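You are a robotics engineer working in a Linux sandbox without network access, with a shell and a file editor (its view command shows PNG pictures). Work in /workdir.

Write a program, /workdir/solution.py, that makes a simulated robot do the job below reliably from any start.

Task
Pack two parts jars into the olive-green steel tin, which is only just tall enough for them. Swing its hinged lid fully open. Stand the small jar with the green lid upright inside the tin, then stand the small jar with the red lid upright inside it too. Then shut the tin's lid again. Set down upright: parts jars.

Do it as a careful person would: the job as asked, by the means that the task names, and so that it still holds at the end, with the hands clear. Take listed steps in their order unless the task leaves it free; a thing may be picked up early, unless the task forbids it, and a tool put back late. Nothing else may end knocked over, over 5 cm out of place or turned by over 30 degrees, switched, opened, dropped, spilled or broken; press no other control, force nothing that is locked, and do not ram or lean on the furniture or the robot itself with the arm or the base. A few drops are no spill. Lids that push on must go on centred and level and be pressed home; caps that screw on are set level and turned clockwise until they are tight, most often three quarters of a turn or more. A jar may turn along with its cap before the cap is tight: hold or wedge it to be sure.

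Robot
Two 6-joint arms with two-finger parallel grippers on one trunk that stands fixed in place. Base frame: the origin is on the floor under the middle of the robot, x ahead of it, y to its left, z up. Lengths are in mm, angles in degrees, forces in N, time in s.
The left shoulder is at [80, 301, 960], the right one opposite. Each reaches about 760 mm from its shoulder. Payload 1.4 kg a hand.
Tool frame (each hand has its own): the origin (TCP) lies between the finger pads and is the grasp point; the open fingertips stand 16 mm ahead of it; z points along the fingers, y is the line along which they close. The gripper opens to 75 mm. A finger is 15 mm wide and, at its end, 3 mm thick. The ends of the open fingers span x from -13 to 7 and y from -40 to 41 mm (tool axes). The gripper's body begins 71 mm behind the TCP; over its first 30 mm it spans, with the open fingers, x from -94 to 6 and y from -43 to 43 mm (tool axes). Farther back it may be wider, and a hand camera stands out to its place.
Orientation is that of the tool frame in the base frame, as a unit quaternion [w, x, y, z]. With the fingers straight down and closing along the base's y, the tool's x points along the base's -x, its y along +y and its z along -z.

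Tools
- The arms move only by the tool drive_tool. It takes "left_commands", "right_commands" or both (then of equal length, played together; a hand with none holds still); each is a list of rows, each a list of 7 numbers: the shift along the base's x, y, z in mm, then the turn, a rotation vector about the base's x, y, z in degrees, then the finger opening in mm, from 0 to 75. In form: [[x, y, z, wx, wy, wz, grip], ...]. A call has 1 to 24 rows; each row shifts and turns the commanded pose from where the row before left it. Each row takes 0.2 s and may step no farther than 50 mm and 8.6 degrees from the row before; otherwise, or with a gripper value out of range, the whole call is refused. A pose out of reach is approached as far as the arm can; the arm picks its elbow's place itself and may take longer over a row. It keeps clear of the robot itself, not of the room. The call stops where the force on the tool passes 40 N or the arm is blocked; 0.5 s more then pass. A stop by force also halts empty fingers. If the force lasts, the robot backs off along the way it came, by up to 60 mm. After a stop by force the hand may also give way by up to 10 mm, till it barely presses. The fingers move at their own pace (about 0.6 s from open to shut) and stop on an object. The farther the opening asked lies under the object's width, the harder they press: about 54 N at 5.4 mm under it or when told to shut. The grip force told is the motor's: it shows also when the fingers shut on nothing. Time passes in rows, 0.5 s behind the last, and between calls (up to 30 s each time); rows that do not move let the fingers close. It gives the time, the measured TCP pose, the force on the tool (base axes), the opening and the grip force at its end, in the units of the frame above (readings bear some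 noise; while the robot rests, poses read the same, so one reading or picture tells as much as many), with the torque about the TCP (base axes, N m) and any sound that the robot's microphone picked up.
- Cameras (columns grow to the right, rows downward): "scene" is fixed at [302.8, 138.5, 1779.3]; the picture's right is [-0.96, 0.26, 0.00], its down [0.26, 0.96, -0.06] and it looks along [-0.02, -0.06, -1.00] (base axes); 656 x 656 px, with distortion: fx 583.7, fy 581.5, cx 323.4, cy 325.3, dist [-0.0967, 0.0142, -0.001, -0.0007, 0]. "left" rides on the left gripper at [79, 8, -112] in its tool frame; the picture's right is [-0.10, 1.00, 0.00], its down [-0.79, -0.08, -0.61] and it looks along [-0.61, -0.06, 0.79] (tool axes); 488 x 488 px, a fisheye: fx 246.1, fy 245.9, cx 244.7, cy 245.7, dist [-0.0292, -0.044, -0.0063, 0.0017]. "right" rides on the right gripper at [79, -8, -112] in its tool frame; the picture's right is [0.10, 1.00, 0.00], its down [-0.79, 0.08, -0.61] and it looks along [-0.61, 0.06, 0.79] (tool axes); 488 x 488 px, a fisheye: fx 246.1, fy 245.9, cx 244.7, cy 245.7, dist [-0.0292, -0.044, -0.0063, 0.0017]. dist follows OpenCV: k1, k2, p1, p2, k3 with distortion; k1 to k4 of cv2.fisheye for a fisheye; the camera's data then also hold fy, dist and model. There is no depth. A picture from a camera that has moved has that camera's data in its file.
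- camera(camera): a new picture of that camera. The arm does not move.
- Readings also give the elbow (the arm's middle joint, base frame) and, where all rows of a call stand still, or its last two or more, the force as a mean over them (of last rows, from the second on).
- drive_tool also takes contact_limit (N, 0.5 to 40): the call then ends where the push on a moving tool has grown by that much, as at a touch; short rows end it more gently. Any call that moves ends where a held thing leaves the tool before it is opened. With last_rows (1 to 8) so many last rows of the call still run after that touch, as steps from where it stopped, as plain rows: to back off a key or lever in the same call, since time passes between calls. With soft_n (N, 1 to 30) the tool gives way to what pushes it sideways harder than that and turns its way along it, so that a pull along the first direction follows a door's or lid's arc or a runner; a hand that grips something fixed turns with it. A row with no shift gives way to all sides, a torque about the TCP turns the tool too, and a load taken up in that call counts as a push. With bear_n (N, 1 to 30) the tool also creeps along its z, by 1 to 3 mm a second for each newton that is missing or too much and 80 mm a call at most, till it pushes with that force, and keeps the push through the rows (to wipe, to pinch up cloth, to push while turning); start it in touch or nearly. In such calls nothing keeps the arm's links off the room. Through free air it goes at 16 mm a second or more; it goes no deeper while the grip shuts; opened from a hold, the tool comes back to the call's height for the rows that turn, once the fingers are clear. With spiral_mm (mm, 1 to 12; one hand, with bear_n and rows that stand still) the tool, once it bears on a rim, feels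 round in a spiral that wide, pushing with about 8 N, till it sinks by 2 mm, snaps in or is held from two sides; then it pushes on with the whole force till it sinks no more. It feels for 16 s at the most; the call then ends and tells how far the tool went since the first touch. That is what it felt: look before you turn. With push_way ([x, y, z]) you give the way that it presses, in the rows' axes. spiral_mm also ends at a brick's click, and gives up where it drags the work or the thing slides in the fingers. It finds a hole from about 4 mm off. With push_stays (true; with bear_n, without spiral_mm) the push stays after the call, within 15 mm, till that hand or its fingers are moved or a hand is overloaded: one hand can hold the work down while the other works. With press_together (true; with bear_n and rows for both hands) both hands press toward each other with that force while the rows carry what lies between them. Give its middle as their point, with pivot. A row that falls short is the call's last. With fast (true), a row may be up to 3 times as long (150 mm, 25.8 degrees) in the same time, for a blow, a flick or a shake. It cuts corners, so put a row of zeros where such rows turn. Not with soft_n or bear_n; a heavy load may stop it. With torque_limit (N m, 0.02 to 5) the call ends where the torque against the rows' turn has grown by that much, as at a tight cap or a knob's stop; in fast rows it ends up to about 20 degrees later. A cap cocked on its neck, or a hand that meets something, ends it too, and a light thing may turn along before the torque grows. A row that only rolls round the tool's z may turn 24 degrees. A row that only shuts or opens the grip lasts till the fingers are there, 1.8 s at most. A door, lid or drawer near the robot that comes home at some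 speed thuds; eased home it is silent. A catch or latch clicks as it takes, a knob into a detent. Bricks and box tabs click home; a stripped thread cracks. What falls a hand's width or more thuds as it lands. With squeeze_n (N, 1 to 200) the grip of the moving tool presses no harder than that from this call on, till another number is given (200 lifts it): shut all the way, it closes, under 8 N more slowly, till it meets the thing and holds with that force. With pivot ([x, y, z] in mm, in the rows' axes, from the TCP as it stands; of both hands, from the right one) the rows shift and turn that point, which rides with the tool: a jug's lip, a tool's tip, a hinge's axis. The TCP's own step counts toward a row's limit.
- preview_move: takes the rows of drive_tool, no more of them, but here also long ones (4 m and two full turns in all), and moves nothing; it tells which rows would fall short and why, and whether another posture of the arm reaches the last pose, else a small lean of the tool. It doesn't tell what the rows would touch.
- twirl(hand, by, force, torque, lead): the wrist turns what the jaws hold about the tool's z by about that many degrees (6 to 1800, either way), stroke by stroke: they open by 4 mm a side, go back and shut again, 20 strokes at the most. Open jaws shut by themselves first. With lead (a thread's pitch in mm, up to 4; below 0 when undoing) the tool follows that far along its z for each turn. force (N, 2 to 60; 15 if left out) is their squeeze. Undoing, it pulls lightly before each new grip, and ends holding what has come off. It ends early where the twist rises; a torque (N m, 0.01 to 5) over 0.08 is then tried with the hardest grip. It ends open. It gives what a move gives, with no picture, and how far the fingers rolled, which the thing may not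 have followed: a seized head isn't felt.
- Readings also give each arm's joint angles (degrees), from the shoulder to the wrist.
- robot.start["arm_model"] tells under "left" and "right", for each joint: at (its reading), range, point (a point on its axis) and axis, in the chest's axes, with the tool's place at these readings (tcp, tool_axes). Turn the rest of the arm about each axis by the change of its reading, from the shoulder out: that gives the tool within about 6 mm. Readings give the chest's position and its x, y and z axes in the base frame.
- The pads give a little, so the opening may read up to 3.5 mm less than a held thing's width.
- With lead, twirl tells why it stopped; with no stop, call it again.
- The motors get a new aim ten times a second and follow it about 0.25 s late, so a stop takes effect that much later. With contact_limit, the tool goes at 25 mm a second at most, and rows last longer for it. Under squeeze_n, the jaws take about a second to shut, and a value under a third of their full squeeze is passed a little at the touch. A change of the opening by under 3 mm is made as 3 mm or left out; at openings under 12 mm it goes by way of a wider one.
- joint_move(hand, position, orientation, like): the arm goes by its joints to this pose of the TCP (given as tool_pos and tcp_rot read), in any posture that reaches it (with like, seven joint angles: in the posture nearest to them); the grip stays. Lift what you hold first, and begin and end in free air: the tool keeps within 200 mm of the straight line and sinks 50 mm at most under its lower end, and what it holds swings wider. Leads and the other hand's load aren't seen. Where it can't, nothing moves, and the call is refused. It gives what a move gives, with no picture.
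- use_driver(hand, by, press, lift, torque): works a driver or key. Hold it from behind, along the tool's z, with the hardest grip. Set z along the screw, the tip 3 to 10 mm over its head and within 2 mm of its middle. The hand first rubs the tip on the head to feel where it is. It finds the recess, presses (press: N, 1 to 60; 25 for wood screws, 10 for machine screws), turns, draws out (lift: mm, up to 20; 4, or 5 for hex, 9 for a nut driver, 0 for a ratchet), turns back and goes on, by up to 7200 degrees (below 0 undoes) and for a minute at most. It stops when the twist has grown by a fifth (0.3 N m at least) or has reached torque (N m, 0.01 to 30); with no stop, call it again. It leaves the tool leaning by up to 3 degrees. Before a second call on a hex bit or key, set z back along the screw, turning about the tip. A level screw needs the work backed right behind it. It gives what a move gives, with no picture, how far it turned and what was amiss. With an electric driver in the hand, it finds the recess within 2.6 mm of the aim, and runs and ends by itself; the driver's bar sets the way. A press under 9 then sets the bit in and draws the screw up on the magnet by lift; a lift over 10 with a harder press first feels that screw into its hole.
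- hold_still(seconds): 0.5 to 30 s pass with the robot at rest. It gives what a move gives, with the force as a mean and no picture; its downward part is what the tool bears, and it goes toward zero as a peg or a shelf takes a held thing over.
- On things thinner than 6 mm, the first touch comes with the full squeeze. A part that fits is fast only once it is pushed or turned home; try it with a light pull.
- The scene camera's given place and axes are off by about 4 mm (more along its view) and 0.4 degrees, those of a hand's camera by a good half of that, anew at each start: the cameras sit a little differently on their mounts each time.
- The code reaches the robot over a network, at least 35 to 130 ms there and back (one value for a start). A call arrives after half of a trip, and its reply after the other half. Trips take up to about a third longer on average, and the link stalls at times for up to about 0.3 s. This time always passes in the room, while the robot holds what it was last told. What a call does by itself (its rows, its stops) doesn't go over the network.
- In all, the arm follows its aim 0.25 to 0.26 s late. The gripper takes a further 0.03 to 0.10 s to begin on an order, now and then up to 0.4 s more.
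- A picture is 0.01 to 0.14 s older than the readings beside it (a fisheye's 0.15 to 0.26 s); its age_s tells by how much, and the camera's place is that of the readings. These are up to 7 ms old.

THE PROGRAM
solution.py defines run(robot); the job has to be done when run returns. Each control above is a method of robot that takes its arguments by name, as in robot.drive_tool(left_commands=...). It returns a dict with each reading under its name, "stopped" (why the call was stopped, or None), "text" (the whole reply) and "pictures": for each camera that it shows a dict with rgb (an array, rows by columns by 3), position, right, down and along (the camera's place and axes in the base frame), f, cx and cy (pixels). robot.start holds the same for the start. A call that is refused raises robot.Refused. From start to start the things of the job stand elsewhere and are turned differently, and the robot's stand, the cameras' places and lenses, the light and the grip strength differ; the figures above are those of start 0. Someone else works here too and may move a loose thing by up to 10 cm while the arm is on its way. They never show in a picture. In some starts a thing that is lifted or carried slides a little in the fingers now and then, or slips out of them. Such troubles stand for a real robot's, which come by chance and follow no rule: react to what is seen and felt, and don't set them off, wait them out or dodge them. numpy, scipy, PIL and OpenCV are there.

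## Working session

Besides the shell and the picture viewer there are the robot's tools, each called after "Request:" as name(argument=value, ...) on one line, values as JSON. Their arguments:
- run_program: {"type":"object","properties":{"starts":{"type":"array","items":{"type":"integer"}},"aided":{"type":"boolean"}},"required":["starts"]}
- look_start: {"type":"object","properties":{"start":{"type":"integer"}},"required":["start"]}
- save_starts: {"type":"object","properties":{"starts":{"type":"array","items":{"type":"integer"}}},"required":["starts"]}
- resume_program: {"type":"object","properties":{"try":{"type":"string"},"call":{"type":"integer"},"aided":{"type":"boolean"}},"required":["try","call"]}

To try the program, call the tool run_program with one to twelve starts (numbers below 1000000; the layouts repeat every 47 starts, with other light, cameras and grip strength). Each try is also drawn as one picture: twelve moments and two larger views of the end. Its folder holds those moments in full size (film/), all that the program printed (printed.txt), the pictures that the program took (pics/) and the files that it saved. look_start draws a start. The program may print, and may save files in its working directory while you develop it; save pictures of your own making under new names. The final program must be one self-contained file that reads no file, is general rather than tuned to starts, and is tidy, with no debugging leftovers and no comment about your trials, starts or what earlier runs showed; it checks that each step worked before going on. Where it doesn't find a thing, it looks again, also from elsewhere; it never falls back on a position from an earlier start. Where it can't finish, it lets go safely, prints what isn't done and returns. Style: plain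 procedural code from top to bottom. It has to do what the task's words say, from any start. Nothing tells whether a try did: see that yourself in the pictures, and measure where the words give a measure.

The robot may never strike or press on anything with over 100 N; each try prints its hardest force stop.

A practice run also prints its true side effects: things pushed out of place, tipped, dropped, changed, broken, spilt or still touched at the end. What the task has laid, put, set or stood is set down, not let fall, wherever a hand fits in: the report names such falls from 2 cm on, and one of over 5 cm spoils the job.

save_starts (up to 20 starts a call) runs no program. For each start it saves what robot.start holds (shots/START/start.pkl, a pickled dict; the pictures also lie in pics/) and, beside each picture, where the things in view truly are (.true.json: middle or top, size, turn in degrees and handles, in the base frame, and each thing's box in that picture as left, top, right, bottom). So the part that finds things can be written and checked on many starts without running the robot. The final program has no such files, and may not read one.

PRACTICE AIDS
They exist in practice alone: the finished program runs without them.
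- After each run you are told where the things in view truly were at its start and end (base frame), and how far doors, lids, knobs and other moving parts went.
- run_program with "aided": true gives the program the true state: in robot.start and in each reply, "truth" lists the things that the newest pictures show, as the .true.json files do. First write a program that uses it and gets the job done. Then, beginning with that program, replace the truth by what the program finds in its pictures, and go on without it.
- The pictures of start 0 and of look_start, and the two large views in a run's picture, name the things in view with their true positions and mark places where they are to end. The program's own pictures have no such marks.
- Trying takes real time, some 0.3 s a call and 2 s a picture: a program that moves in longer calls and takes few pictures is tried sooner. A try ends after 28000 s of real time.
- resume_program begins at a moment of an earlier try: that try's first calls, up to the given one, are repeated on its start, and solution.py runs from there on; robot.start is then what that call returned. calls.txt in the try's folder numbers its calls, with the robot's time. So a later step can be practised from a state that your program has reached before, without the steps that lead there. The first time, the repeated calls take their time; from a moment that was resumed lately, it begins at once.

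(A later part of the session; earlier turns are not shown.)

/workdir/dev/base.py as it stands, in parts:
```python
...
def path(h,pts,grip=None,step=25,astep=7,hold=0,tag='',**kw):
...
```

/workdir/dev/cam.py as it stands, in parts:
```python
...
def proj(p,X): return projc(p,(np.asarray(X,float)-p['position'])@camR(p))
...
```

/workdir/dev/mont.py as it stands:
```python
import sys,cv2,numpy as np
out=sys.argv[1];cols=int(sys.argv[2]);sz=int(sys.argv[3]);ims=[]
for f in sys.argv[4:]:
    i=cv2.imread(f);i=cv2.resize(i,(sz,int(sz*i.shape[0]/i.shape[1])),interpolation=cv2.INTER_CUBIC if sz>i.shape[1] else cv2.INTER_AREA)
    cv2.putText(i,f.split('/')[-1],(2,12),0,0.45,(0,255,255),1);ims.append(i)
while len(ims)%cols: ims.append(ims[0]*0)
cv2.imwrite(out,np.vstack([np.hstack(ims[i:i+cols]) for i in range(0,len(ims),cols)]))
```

Request:
run_program(starts=[33], aided=true)

```text
start 33: the program ran to its end; ended at 65 s after 70 calls; force stops 0; side effects: none; picture: runs/005_start33/film.png
truly, at the start (base frame, mm): battery tin lid middle [381.0, 65.0, 814.0], turned to -0.0 degrees (shut 0.0, open 100.0); M5 parts jar middle [483.0, -45.0, 777.0], turned -45.0 degrees; M3 parts jar middle [243.0, 196.0, 777.0], turned -45.0 degrees; red jar lid middle [243.0, 196.0, 802.0], turned -45.0 degrees; steel battery tin middle [380.0, 71.0, 781.0], turned 4.0 degrees; green jar lid middle [483.0, -45.0, 802.0], turned -45.0 degrees; radio throttle stick middle [501.0, 297.0, 811.0], turned to -25.0 degrees (shut -25.0, open 25.0); parts dish middle [412.0, 344.0, 762.0], turned -45.0 degrees; radio yaw gimbal middle [509.0, 305.0, 788.0], turned to 0.0 degrees (shut -25.0, open 25.0); circuit board middle [350.0, 392.0, 756.0], turned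 -53.0 degrees; radio power button middle [539.0, 270.0, 792.0], slid to -0.0 (shut 0.0, open 2.0); radio pitch stick middle [574.0, 240.0, 814.0], turned to -0.0 degrees (shut -25.0, open 25.0); radio controller middle [543.0, 275.0, 774.0], turned -45.0 degrees; radio roll gimbal middle [574.0, 240.0, 788.0], turned to 0.0 degrees (shut -25.0, open 25.0); circuit board middle [297.0, 445.0, 756.0], turned -39.0 degrees; blue jar lid middle [575.0, -108.0, 802.0], turned -45.0 degrees
truly, at the end (base frame, mm): battery tin lid middle [383.0, 141.0, 875.0], turned to 100.0 degrees (shut 0.0, open 100.0); M5 parts jar middle [483.0, -45.0, 777.0], turned -45.0 degrees; steel battery tin top [380.0, 73.0, 752.0], turned -3.0 degrees; M3 parts jar middle [243.0, 196.0, 777.0], turned -45.0 degrees; steel battery tin middle [380.0, 73.0, 781.0], turned -3.0 degrees; green jar lid middle [483.0, -45.0, 802.0], turned -45.0 degrees; red jar lid middle [243.0, 196.0, 802.0], turned -45.0 degrees; circuit board middle [350.0, 392.0, 756.0], turned -53.0 degrees; parts dish middle [412.0, 344.0, 762.0], turned -45.0 degrees; circuit board middle [297.0, 445.0, 756.0], turned -39.0 degrees; radio throttle stick middle [501.0, 297.0, 811.0], turned to -25.0 degrees (shut -25.0, open 25.0); radio yaw gimbal middle [509.0, 305.0, 788.0], turned to 0.0 degrees (shut -25.0, open 25.0); blue jar lid middle [575.0, -108.0, 802.0], turned -45.0 degrees; radio power button middle [539.0, 270.0, 792.0], slid to -0.0 (shut 0.0, open 2.0); nail brush middle [449.0, 499.0, 767.0], turned 35.0 degrees; solder wire tube middle [384.0, 537.0, 757.0], turned 25.0 degrees
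truly, parts that move: battery tin lid turns from 0 (shut) to 100 (open) degrees: -0 at the start, -0 to 100 on the way, 100 at the end; radio throttle stick turns from -25 (shut) to 25 (open) degrees: -25 at the start, -25 to -25 on the way, -25 at the end; radio yaw gimbal turns from -25 (shut) to 25 (open) degrees: 0 at the start, 0 to 0 on the way, 0 at the end; radio power button slides from 0 (shut) to 2 (open) mm: -0 at the start, -0 to -0 on the way, -0 at the end; radio pitch stick turns from -25 (shut) to 25 (open) degrees: -0 at the start, -0 to -0 on the way, -0 at the end; radio roll gimbal turns from -25 (shut) to 25 (open) degrees: 0 at the start, 0 to 0 on the way, 0 at the end; radio arm switch turns from -20 (shut) to 20 (open) degrees: -20 at the start, -20 to -20 on the way, -20 at the end
ay([ 41.2,  29.9,  75.6,  57.4,  18.5, -45.9]), np.float64(73.2898898138688))
look       t=55.8 cmd [380.  11. 941.] err [-0.3 -3.   1.3] rot [ 0.2 -0.4 -0.6] F [-6.2 -5.3 -2.6] w 75.1 0.0 q [41.1, 29.0, 0.0, 76.8, 56.7, 71.7, -45.6]
   TRUTH {'battery tin lid': (100.0, [383.0, 141.0, 875.0], None, None), 'steel battery tin_top': (None, None, -3.0, None), 'steel battery tin': (None, [380.0, 73.0, 781.0], -3.0, 0)}
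(array([ 48. ,  48.1,  53.4,  71. ,   6.7, -41.6]), np.float64(30.63440807481976))
look       t=57.1 cmd [380.  41. 901.] err [-0.3 -2.2  3.5] rot [0.5 0.1 0.2] F [-7.2 -8.8 -2. ] w 75.1 0.0 q [47.7, 47.2, 0.0, 54.3, 70.8, 82.9, -42.0]
   TRUTH {'battery tin lid': (100.0, [383.0, 141.0, 875.0], None, None), 'steel battery tin_top': (None, None, -3.0, None), 'steel battery tin': (None, [380.0, 73.0, 781.0], -3.0, 0)}
(array([48.6, 46.4, 54.3, 70.5, -4.8, 28.3]), np.float64(31.953115773953186))
look       t=59.7 cmd [360.  51. 911.] err [ 0.3 -0.4 -5.7] rot [-0.1  0.5  0.2] F [ 3.5  2.7 -0.3] w 75.1 0.0 q [48.4, 47.0, 0.0, 54.6, 70.1, 94.3, 27.9]
   TRUTH {'battery tin lid': (100.0, [383.0, 141.0, 875.0], None, None), 'steel battery tin_top': (None, None, -3.0, None), 'steel battery tin': (None, [380.0, 73.0, 781.0], -3.0, 0)}
(array([44. , 66.7, 21.7, 91.6,  0. , 44. ]), np.float64(1.2505539130262378))
look       t=61.2 cmd [380.  51. 891.] err [-1.2 -0.2  7. ] rot [ 0.8 -1.   0.5] F [-2.4 -0.9  0.6] w 75.1 0.0 q [44.1, 62.2, 0.0, 28.8, 87.7, 90.1, 43.6]
   TRUTH {'battery tin lid': (100.0, [383.0, 141.0, 875.0], None, None), 'steel battery tin_top': (None, None, -3.0, None), 'steel battery tin': (None, [380.0, 73.0, 781.0], -3.0, 0)}
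(array([47.7, 38. , 69.5, 52.6, -0.9,  2.6]), np.float64(59.78108954131193))
look       t=63.5 cmd [380.  51. 911.] err [ 1.2 -2.1 -5.8] rot [-0.9  0.1 -0.8] F [4.2 5.3 1.7] w 75.1 0.0 q [47.6, 38.7, 0.0, 69.4, 52.7, 91.6, 3.0]
   TRUTH {'battery tin lid': (100.0, [383.0, 141.0, 875.0], None, None), 'steel battery tin_top': (None, None, -3.0, None), 'steel battery tin': (None, [380.0, 73.0, 781.0], -3.0, 0)}
(array([ 53.3,   3.2, 131.5,   5.5,  -5.3,   6.4]), np.float64(249.317144270055))
look       t=65.3 cmd [290.  -9. 881.] err [ 0.2 -0.8 -2.1] rot [-0.4  0.4 -0.1] F [2.1 3.  1.4] w 75.1 0.1 q [53.2, 3.7, 0.0, 131.3, 5.8, 95.2, 6.4]
   TRUTH {'battery tin lid': (100.0, [383.0, 141.0, 875.0], None, None), 'steel battery tin_top': (None, None, -3.0, None), 'steel battery tin': (None, [380.0, 73.0, 781.0], -3.0, 0)}
```

```bash
cd /workdir; grep -E "cmd|TRUTH|thud" runs/005_start33/printed.txt | cut -c1-130 | sed "s/'battery tin lid'//; s/'steel battery tin'//; s/None, //g" | head -48; cd runs/005_start33/pics; ls *right.png;  python3 /workdir/dev/mont.py /workdir/dev/h.png 3 600 $(ls *right.png | tail -6)
```

```text
park       t=2.4 cmd [ 300. -380. 1000.] err [-2.7  1.3 -1.8] rot [-0.2  0.4 -0.1] F [-4.6  2.4 -3.2] w 75.1 0.1 q [-18.8, -4.0, 0
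above      t=4.5 cmd [382.  41. 924.] err [0.4 1.7 2.8] rot [-0.1 -0.3 -0.1] F [-7.6  6.4 -2.3] w 75.1 0.0 q [35.1, 41.3, 0.0, 60.
fix        t=5.3 cmd [381.6  39.3 921.2] err [1.2 2.7 3. ] rot [ 0.  -0.1 -0.1] F [-4.3  3.8 -1.1] w 75.1 0.0 q [35.1, 41.7, 0.0, 
above      t=6.2 cmd [382.  41. 874.] err [ 1.9 -0.4  6.5] rot [-0.3 -0.6  0. ] F [ 5.  -2.7  1.3] w 75.1 0.1 q [35.2, 42.2, 0.0, 
fix        t=7.0 cmd [380.1  41.4 867.5] err [1.3 0.4 4.2] rot [-0.1 -0.2 -0.1] F [1.2 0.5 1.9] w 75.1 0.1 q [35.2, 42.2, 0.0, 71.
fix        t=7.8 cmd [380.7  40.6 869.8] err [0.4 1.6 2. ] rot [-0.1 -0.2 -0.1] F [-3.8  4.4 -0.1] w 75.1 0.1 q [35.2, 42.2, 0.0, 
down       t=9.1 cmd [380.7  40.6 833.8] err [2.8 0.3 5.9] rot [-0.2 -0.3 -0.1] F [ 2.9 -1.5  1.1] w 40.0 0.0 q [35.2, 44.3, 0.0, 
fix        t=9.9 cmd [379.2  40.7 834.1] err [2.1 0.8 3.9] rot [ 0.  -0.1 -0.1] F [-0.7  1.3  1.1] w 40.0 0.1 q [35.3, 44.3, 0.0, 
fix        t=10.6 cmd [379.9  40.2 836.1] err [1.1 1.4 2. ] rot [ 0.  -0.1 -0.1] F [-4.4  4.1 -0.9] w 40.0 0.1 q [35.3, 44.4, 0.0,
shut       t=13.8 cmd [379.9  40.2 836.1] err [0.9 0.4 1.9] rot [-0.3  0.1  0.4] F [-2.7  2.   0.1] w 5.8 7.8 q [35.3, 44.4, 0.0, 
arc        t=16.4 cmd [378.2 103.9 905.8] err [ 4.8 -3.  -3.2] rot [ 0.3 -0.4  0.3] F [ 5.5 -3.1  0.1] w 5.8 7.6 q [22.1, 26.0, 0.
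   TRUTH {: (57.4, [383.0, 96.0, 866.0], None), : ([382.0, 72.0, 781.0], -2.0, 0)}
open       t=18.5 cmd [378.2 103.9 905.8] err [ 3.3 -2.5 -2.9] rot [-0.2 -0.1  0.1] F [ 2.6 -0.4 -0.9] w 20.0 0.5 q [22.0, 25.9, 0
   TRUTH {: (51.6, [383.0, 91.0, 863.0], None), : ([382.0, 72.0, 781.0], -2.0, 0)}
shut       t=20.8 cmd [378.2 103.9 905.8] err [ 1.6 -3.4 -1.2] rot [-0.6 -0.1  0. ] F [-0.4 -0.7  0.2] w 5.8 11.7 q [22.0, 25.5, 0
arc        t=21.5 cmd [377.5 116.2 908.4] err [ 2.7 -5.2 -0.6] rot [-0.5 -0.1  0.2] F [ 5.4 -2.6  0. ] w 5.8 12.6 q [19.7, 24.0, 0
   TRUTH {: (62.9, [383.0, 101.0, 869.0], None), : ([382.0, 73.0, 781.0], -2.0, 0)
open       t=23.6 cmd [377.5 116.2 908.4] err [ 1.4 -5.  -0.7] rot [-0.4  0.2  0.2] F [ 3.  -2.3  1.2] w 20.0 0.4 q [19.7, 24.0, 0
   TRUTH {: (57.5, [383.0, 96.0, 866.0], None), : ([382.0, 73.0, 781.0], -2.0, 0)}
shut       t=25.4 cmd [377.5 116.2 908.4] err [ 1.4 -5.2 -0.2] rot [-0.7  0.1  0.1] F [ 2.4 -2.4 -0.6] w 5.8 8.1 q [19.6, 24.0, 0.
arc        t=26.1 cmd [376.9 125.7 909.3] err [ 2.3 -4.9  0.6] rot [-0.9 -0.1  0.3] F [ 5.5 -3.4  1.1] w 5.8 8.1 q [17.5, 22.6, 0.
   TRUTH {: (68.8, [383.0, 107.0, 872.0], None), : ([382.0, 73.0, 781.0], -2.0, 0)
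open       t=28.1 cmd [376.9 125.7 909.3] err [-0.  -3.2  0.1] rot [-0.3  0.3 -0. ] F [-0.5 -0.9  0.2] w 20.0 0.6 q [17.6, 22.7, 0
   TRUTH {: (65.0, [383.0, 103.0, 870.0], None), : ([382.0, 73.0, 781.0], -2.0, 0)
shut       t=30.5 cmd [376.9 125.7 909.3] err [-0.1 -3.4  0.4] rot [-0.7  0.2 -0. ] F [ 1.9 -1.7  0.4] w 5.8 11.9 q [17.5, 22.5, 0
arc        t=31.2 cmd [376.4 135.1 909.1] err [ 0.8 -4.7  0.8] rot [-0.6  0.4  0.1] F [ 0.8 -2.2  1.3] w 5.8 12.2 q [15.6, 22.0, 0
   TRUTH {: (74.9, [384.0, 113.0, 874.0], None), : ([382.0, 72.0, 781.0], -2.0, 0)
open       t=33.2 cmd [376.4 135.1 909.1] err [-1.2 -2.4 -1.5] rot [-0.5  0.6  0.1] F [ 0.9 -0.1 -1.2] w 19.7 0.1 q [15.3, 21.8, 0
   TRUTH {: (75.0, [384.0, 113.0, 874.0], None), : ([382.0, 72.0, 781.0], -2.0, 0)
shut       t=35.2 cmd [376.4 135.1 909.1] err [-0.9 -2.6 -1.2] rot [-0.8  0.5  0.2] F [ 0.1 -0.7 -0.8] w 5.8 11.2 q [15.3, 21.8, 0
arc        t=36.0 cmd [375.8 144.6 908. ] err [ 0.3 -3.2 -0.3] rot [-0.6  0.4  0.3] F [ 5.5 -2.2  0.8] w 5.8 11.5 q [13.3, 21.2, 0
   TRUTH {: (82.5, [384.0, 122.0, 876.0], None), : ([382.0, 73.0, 781.0], -2.0, 0)
open       t=38.0 cmd [375.8 144.6 908. ] err [ 0.3 -3.1 -0.4] rot [-0.5  0.4  0.3] F [ 4.8 -1.7  0.6] w 20.0 0.1 q [13.3, 21.2, 0
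   TRUTH {: (82.5, [384.0, 122.0, 876.0], None), : ([382.0, 73.0, 781.0], -2.0, 0)
shut       t=40.3 cmd [375.8 144.6 908. ] err [-0.3 -2.2 -0.9] rot [-0.4  0.2  0.1] F [ 2.5 -1.   0. ] w 6.1 11.9 q [13.2, 21.1, 0
arc        t=41.1 cmd [375.2 153.8 905.9] err [ 0.6 -2.5 -0.3] rot [-0.2  0.4  0.2] F [ 3.5 -1.5  1.2] w 6.1 11.3 q [11.2, 21.0, 0
   TRUTH {: (89.0, [384.0, 128.0, 876.0], None), : ([381.0, 72.0, 781.0], -3.0, 0)
open       t=43.1 cmd [375.2 153.8 905.9] err [-0.  -2.2 -1.3] rot [-0.2  0.4  0.2] F [ 3.7 -0.7  1. ] w 20.0 0.1 q [11.2, 21.0, 0
   TRUTH {: (89.0, [384.0, 128.0, 876.0], None), : ([381.0, 72.0, 781.0], -3.0, 0)
shut       t=45.4 cmd [375.2 153.8 905.9] err [ 0.3 -1.9 -1.4] rot [-0.2  0.4  0.2] F [ 3.  -0.8 -0.3] w 6.1 12.0 q [11.1, 20.9, 0
arc        t=46.4 cmd [374.5 165.7 901.6] err [ 1.5 -1.5 -1. ] rot [0.  0.2 0.2] F [ 2.8 -1.3  1.4] w 6.1 12.2 q [8.3, 20.8, 0.0, 
   TRUTH {: (97.8, [384.0, 138.0, 875.0], None), : ([381.0, 72.0, 781.0], -3.0, 0)
open       t=48.4 cmd [374.5 165.7 901.6] err [ 0.7 -1.3 -0.9] rot [ 0.   0.3 -0. ] F [0.5 0.1 0.2] w 20.0 0.1 q [8.4, 20.8, 0.0, 
   TRUTH {: (97.9, [384.0, 138.0, 875.0], None), : ([381.0, 72.0, 781.0], -3.0, 0)
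up         t=49.4 cmd [373.2 188.2 940.6] err [-1.4  0.  -5.5] rot [ 0.5  1.  -0.2] F [-0.3 -1.5 -1.6] w 20.0 0.0 q [4.8, 18.6, 0.
   TRUTH {: (100.0, [383.0, 141.0, 875.0], None), : ([380.0, 73.0, 781.0], -3.0, 0
   TRUTH {: (100.0, [383.0, 141.0, 875.0], None), 'steel battery tin_top': (-3.0, None), 'steel
park       t=51.5 cmd [ 300.  330. 1000.] err [ 2.2 -1.1  0.6] rot [-0.3 -0.3 -0.3] F [ 4.2 -0.3  3. ] w 75.1 0.1 q [-6.7, -5.9, 0
000_right.png
062_right.png
065_right.png
068_right.png
071_right.png
074_right.png
077_right.png
```

View /workdir/dev/h.png

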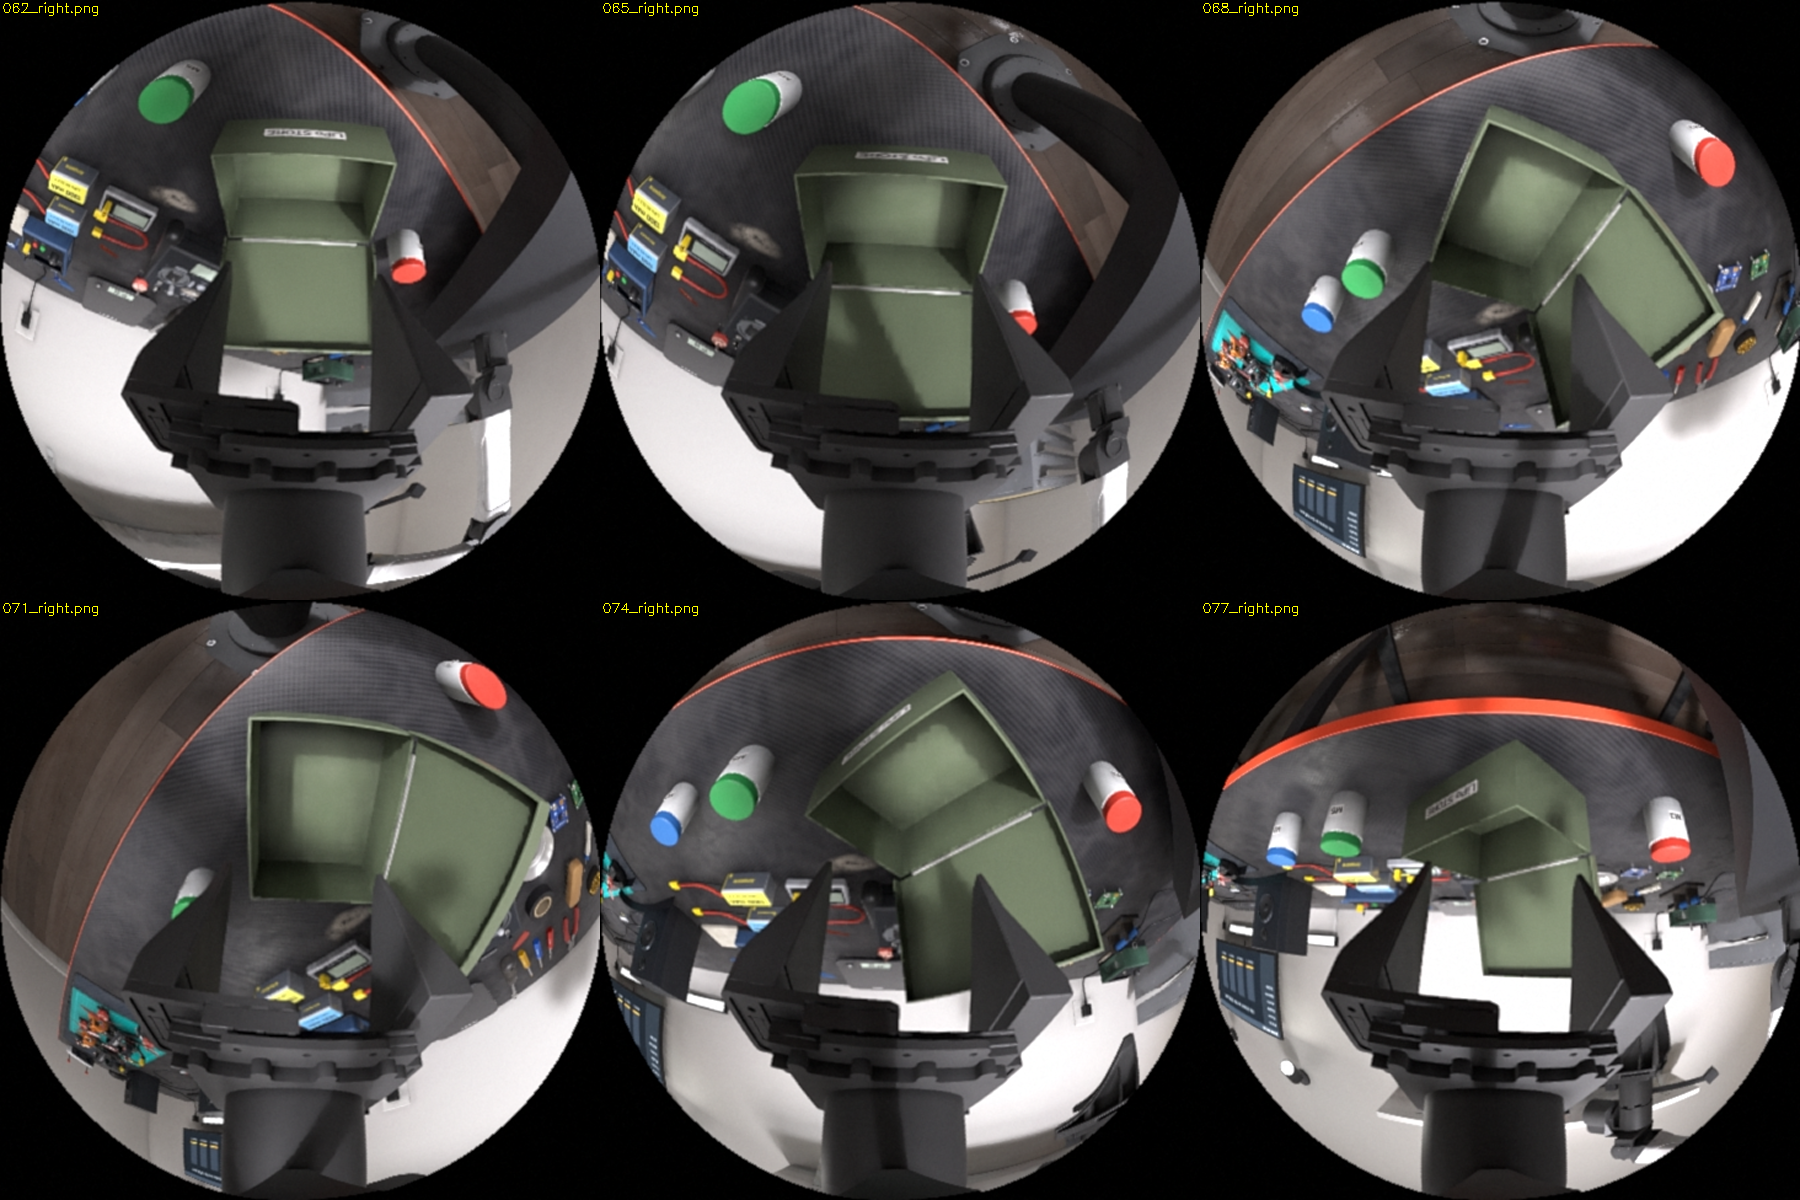

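```bash
cd /workdir
python3 - <<'E'
import cv2,numpy as np,glob
fs=sorted(glob.glob('runs/005_start33/pics/*left.png'));print(fs)
a=cv2.imread('runs/005_start33/pics/071_right.png')[90:410,170:490]
b=cv2.imread(fs[5])[60:380,100:420]
c=cv2.imread(fs[-2])[60:380,60:380]
d=cv2.imread('runs/003_start33/pics/012_left.png')[60:380,100:420]
f=lambda i:cv2.resize((255*(i/255.)**0.75).astype(np.uint8),(800,800),interpolation=cv2.INTER_CUBIC)
cv2.imwrite('dev/h.png',np.vstack([np.hstack([f(a),f(b)]),np.hstack([f(c),f(d)])]))
E
```

```text
['runs/005_start33/pics/000_left.png', 'runs/005_start33/pics/012_left.png', 'runs/005_start33/pics/014_left.png', 'runs/005_start33/pics/017_left.png', 'runs/005_start33/pics/019_left.png', 'runs/005_start33/pics/023_left.png', 'runs/005_start33/pics/025_left.png', 'runs/005_start33/pics/028_left.png', 'runs/005_start33/pics/031_left.png', 'runs/005_start33/pics/034_left.png', 'runs/005_start33/pics/037_left.png', 'runs/005_start33/pics/040_left.png', 'runs/005_start33/pics/042_left.png', 'runs/005_start33/pics/046_left.png', 'runs/005_start33/pics/048_left.png', 'runs/005_start33/pics/052_left.png', 'runs/005_start33/pics/054_left.png', 'runs/005_start33/pics/056_left.png', 'runs/005_start33/pics/059_left.png']
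```

View /workdir/dev/h.png

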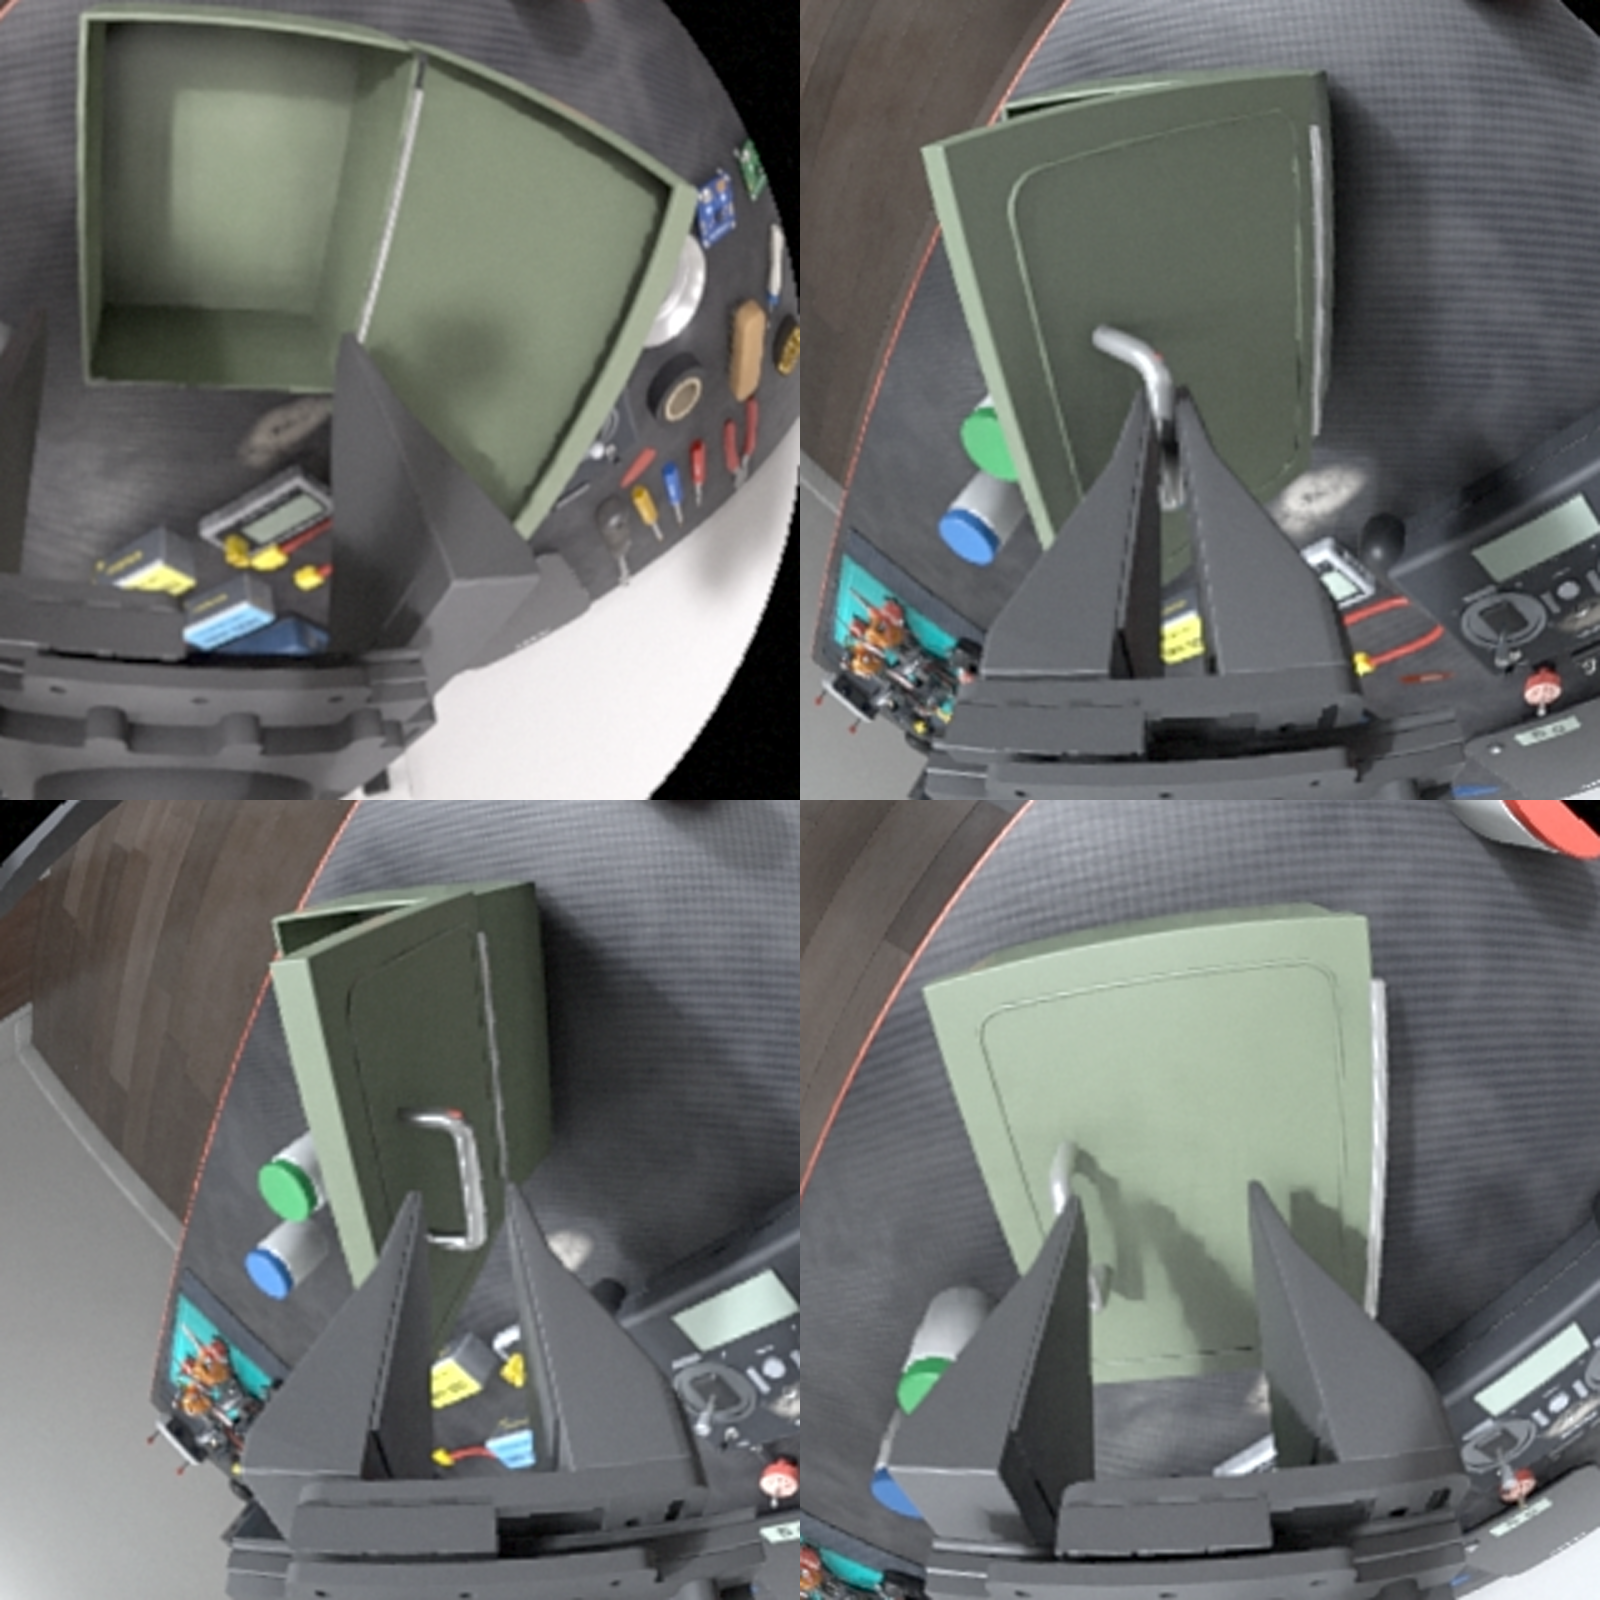

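```bash
cd /workdir; cat > dev/t2.py <<'E'
import sys;sys.path.insert(0,'dev')
from cam import *;from base import *
import json
def truth(s):
    th={}
    for c in ['left','right','scene']:
        for t in json.load(open(f'shots/{s}/pics/000_{c}.true.json'))['things']: th[t['name']+('_top' if 'top' in t else '')]=t
    return th
if __name__=='__main__':
  for s in range(40):
    d=pickle.load(open(f'shots/{s}/start.pkl','rb'));th=truth(s);p=d['pictures']['scene'];im=cv2.GaussianBlur(p['rgb'].astype(np.float32),(0,0),1)
    S_=im.sum(2)+15;gm=(2*im[...,1]-im[...,0]-im[...,2])/S_;rb=(im[...,0]-im[...,2])/S_
    out=[]
    for k,dz in (('battery tin lid',0),('green jar lid',6),('red jar lid',6)):
        if k not in th: out.append('-');continue
        u,v=proj(p,np.array(th[k]['centre'])+[0,0,dz]).round().astype(int)
        if not(0<=u<656 and 0<=v<656): out.append('OUT');continue
        out.append(f"{im[v,u].round().astype(int)} {gm[v,u]:.2f} {rb[v,u]:.2f}")
    print(s,f'{np.median(gm):.3f} {np.median(rb):.3f}',' | '.join(out))
E
python3 dev/t2.py
```

```text
0 -0.023 -0.038 [201 227 209] 0.07 -0.01 | [150 255 208] 0.24 -0.09 | [255 177 177] -0.13 0.12
1 -0.025 -0.020 [123 132 114] 0.07 0.02 | [112 246 158] 0.42 -0.09 | [255 156 149] -0.16 0.18
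2 -0.017 -0.006 [112 121 100] 0.09 0.03 | [ 66 147  87] 0.45 -0.07 | [201  73  62] -0.33 0.40
3 -0.014 0.026 [102 104  81] 0.09 0.07 | [ 91 171 105] 0.38 -0.04 | [252 102  84] -0.29 0.37
4 -0.021 -0.001 [74 78 65] 0.08 0.04 | [ 70 158  93] 0.46 -0.07 | [235  92  83] -0.32 0.36
5 -0.023 0.005 [102 109  89] 0.09 0.04 | [45 97 57] 0.43 -0.06 | [218  82  72] -0.33 0.38
6 -0.032 0.036 [161 159 136] 0.05 0.05 | [ 97 171 107] 0.35 -0.03 | [255 134 119] -0.20 0.26
7 -0.021 0.029 [140 140 118] 0.05 0.05 | [123 229 142] 0.38 -0.04 | [244 165 154] -0.12 0.16
8 -0.025 0.009 [95 98 81] 0.07 0.05 | [ 84 186 110] 0.45 -0.06 | [248 138 126] -0.19 0.23
9 -0.017 0.009 [120 123 108] 0.05 0.03 | - | [255 176 168] -0.11 0.14
10 -0.023 0.007 [106 110  90] 0.08 0.05 | - | [255 102  86] -0.30 0.37
11 -0.033 0.002 [133 136 123] 0.04 0.03 | [117 216 144] 0.35 -0.05 | [241 155 149] -0.14 0.16
12 -0.019 0.012 [180 182 161] 0.04 0.03 | - | [251 179 170] -0.10 0.13
13 -0.023 -0.029 [181 195 189] 0.03 -0.01 | [194 255 240] 0.11 -0.07 | [252 229 233] -0.04 0.03
14 -0.012 0.027 [114 117  94] 0.07 0.06 | [ 86 187 108] 0.46 -0.05 | [212 112  98] -0.20 0.26
15 -0.010 -0.048 [127 148 131] 0.09 -0.01 | [ 66 165 102] 0.47 -0.10 | [241 102  96] -0.29 0.32
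16 -0.046 -0.018 [152 159 149] 0.04 0.01 | [ 63 130  84] 0.39 -0.07 | [254 124 124] -0.25 0.25
17 -0.026 0.016 [150 155 127] 0.07 0.05 | [ 64 137  79] 0.44 -0.05 | [255 112 100] -0.27 0.32
18 -0.018 0.038 [130 127 106] 0.05 0.06 | [115 224 131] 0.42 -0.03 | [255 107  92] -0.28 0.35
19 -0.012 -0.013 [107 119  99] 0.09 0.02 | [44 95 58] 0.42 -0.06 | [246 102  92] -0.29 0.34
20 -0.017 0.029 [147 148 124] 0.06 0.05 | [160 255 178] 0.28 -0.03 | [255 156 140] -0.15 0.20
21 -0.030 -0.036 [53 59 52] 0.08 0.01 | [23 62 37] 0.47 -0.10 | [137  52  50] -0.33 0.34
22 -0.033 -0.013 [87 92 79] 0.07 0.03 | [100 180 127] 0.32 -0.06 | [181 103  98] -0.18 0.21
23 -0.022 -0.000 [207 218 189] 0.06 0.03 | [ 82 157  98] 0.38 -0.05 | -
24 -0.031 0.020 [77 77 67] 0.05 0.04 | [ 93 187 117] 0.40 -0.06 | [220 111 103] -0.23 0.26
25 -0.011 0.029 [221 223 196] 0.04 0.04 | [132 231 150] 0.34 -0.03 | [237 156 144] -0.13 0.17
26 -0.018 0.003 [115 123  99] 0.09 0.04 | [ 91 200 119] 0.45 -0.07 | [245 133 120] -0.19 0.24
27 -0.017 -0.073 [ 96 115 107] 0.08 -0.03 | [ 76 190 126] 0.44 -0.12 | [201  88  91] -0.30 0.28
28 -0.007 -0.001 [139 148 125] 0.08 0.03 | - | [255 147 137] -0.18 0.21
29 -0.028 0.007 [93 97 79] 0.07 0.05 | [ 89 189 114] 0.43 -0.06 | [255 112 101] -0.27 0.32
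30 -0.003 -0.031 [80 91 78] 0.09 0.01 | [ 78 194 119] 0.47 -0.10 | [254 124 115] -0.24 0.27
31 -0.022 -0.008 [102 108  91] 0.08 0.03 | [ 82 186 112] 0.45 -0.08 | [209  79  72] -0.33 0.37
32 -0.024 -0.009 [137 149 129] 0.07 0.02 | [120 238 159] 0.37 -0.07 | [255 140 131] -0.19 0.23
33 -0.024 -0.004 [155 165 141] 0.07 0.03 | [ 77 157  97] 0.41 -0.06 | [255 141 132] -0.19 0.23
34 -0.017 -0.023 [127 138 124] 0.06 0.01 | [133 242 172] 0.32 -0.07 | [248 164 158] -0.13 0.15
35 -0.010 0.008 [118 124 101] 0.08 0.05 | [ 97 216 128] 0.45 -0.07 | [254 155 143] -0.15 0.19
36 -0.011 -0.021 [167 183 167] 0.06 0.00 | [ 72 148  96] 0.39 -0.07 | [254 131 126] -0.23 0.25
37 -0.029 0.002 [102 105  89] 0.06 0.04 | [ 79 180 106] 0.47 -0.07 | [158  47  39] -0.40 0.46
38 -0.016 -0.048 [62 71 62] 0.09 0.00 | [ 70 177 110] 0.47 -0.11 | [210  82  77] -0.32 0.35
39 0.003 -0.064 [113 137 124] 0.09 -0.03 | [114 242 174] 0.36 -0.11 | [228 158 159] -0.13 0.12
```

```bash
cd /workdir; cat > dev/t3.py <<'E'
import sys;sys.path.insert(0,'dev')
from t2 import *
rows=[]
for s in [13,21,12,16,9,23]:
    d=pickle.load(open(f'shots/{s}/start.pkl','rb'));th=truth(s);p=d['pictures']['scene'];im=cv2.GaussianBlur(p['rgb'].astype(np.float32),(0,0),0.8)
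    S_=im.sum(2)+15;gm=(2*im[...,1]-im[...,0]-im[...,2])/S_;gm-=np.median(gm)
    u,v=proj(p,np.array(th['battery tin lid']['centre'])).round().astype(int);u=np.clip(u,200,456);v=np.clip(v,200,456)
    g=np.clip(128+gm*900,0,255).astype(np.uint8)
    rows.append(np.vstack([p['rgb'][v-200:v+200,u-200:u+200],np.dstack([g]*3)[v-200:v+200,u-200:u+200]]))
cv2.imwrite('dev/h.png',np.vstack([np.hstack(rows[:3]),np.hstack(rows[3:])])[:,:,::-1])
E
python3 dev/t3.py
```

```text
(no output)
```

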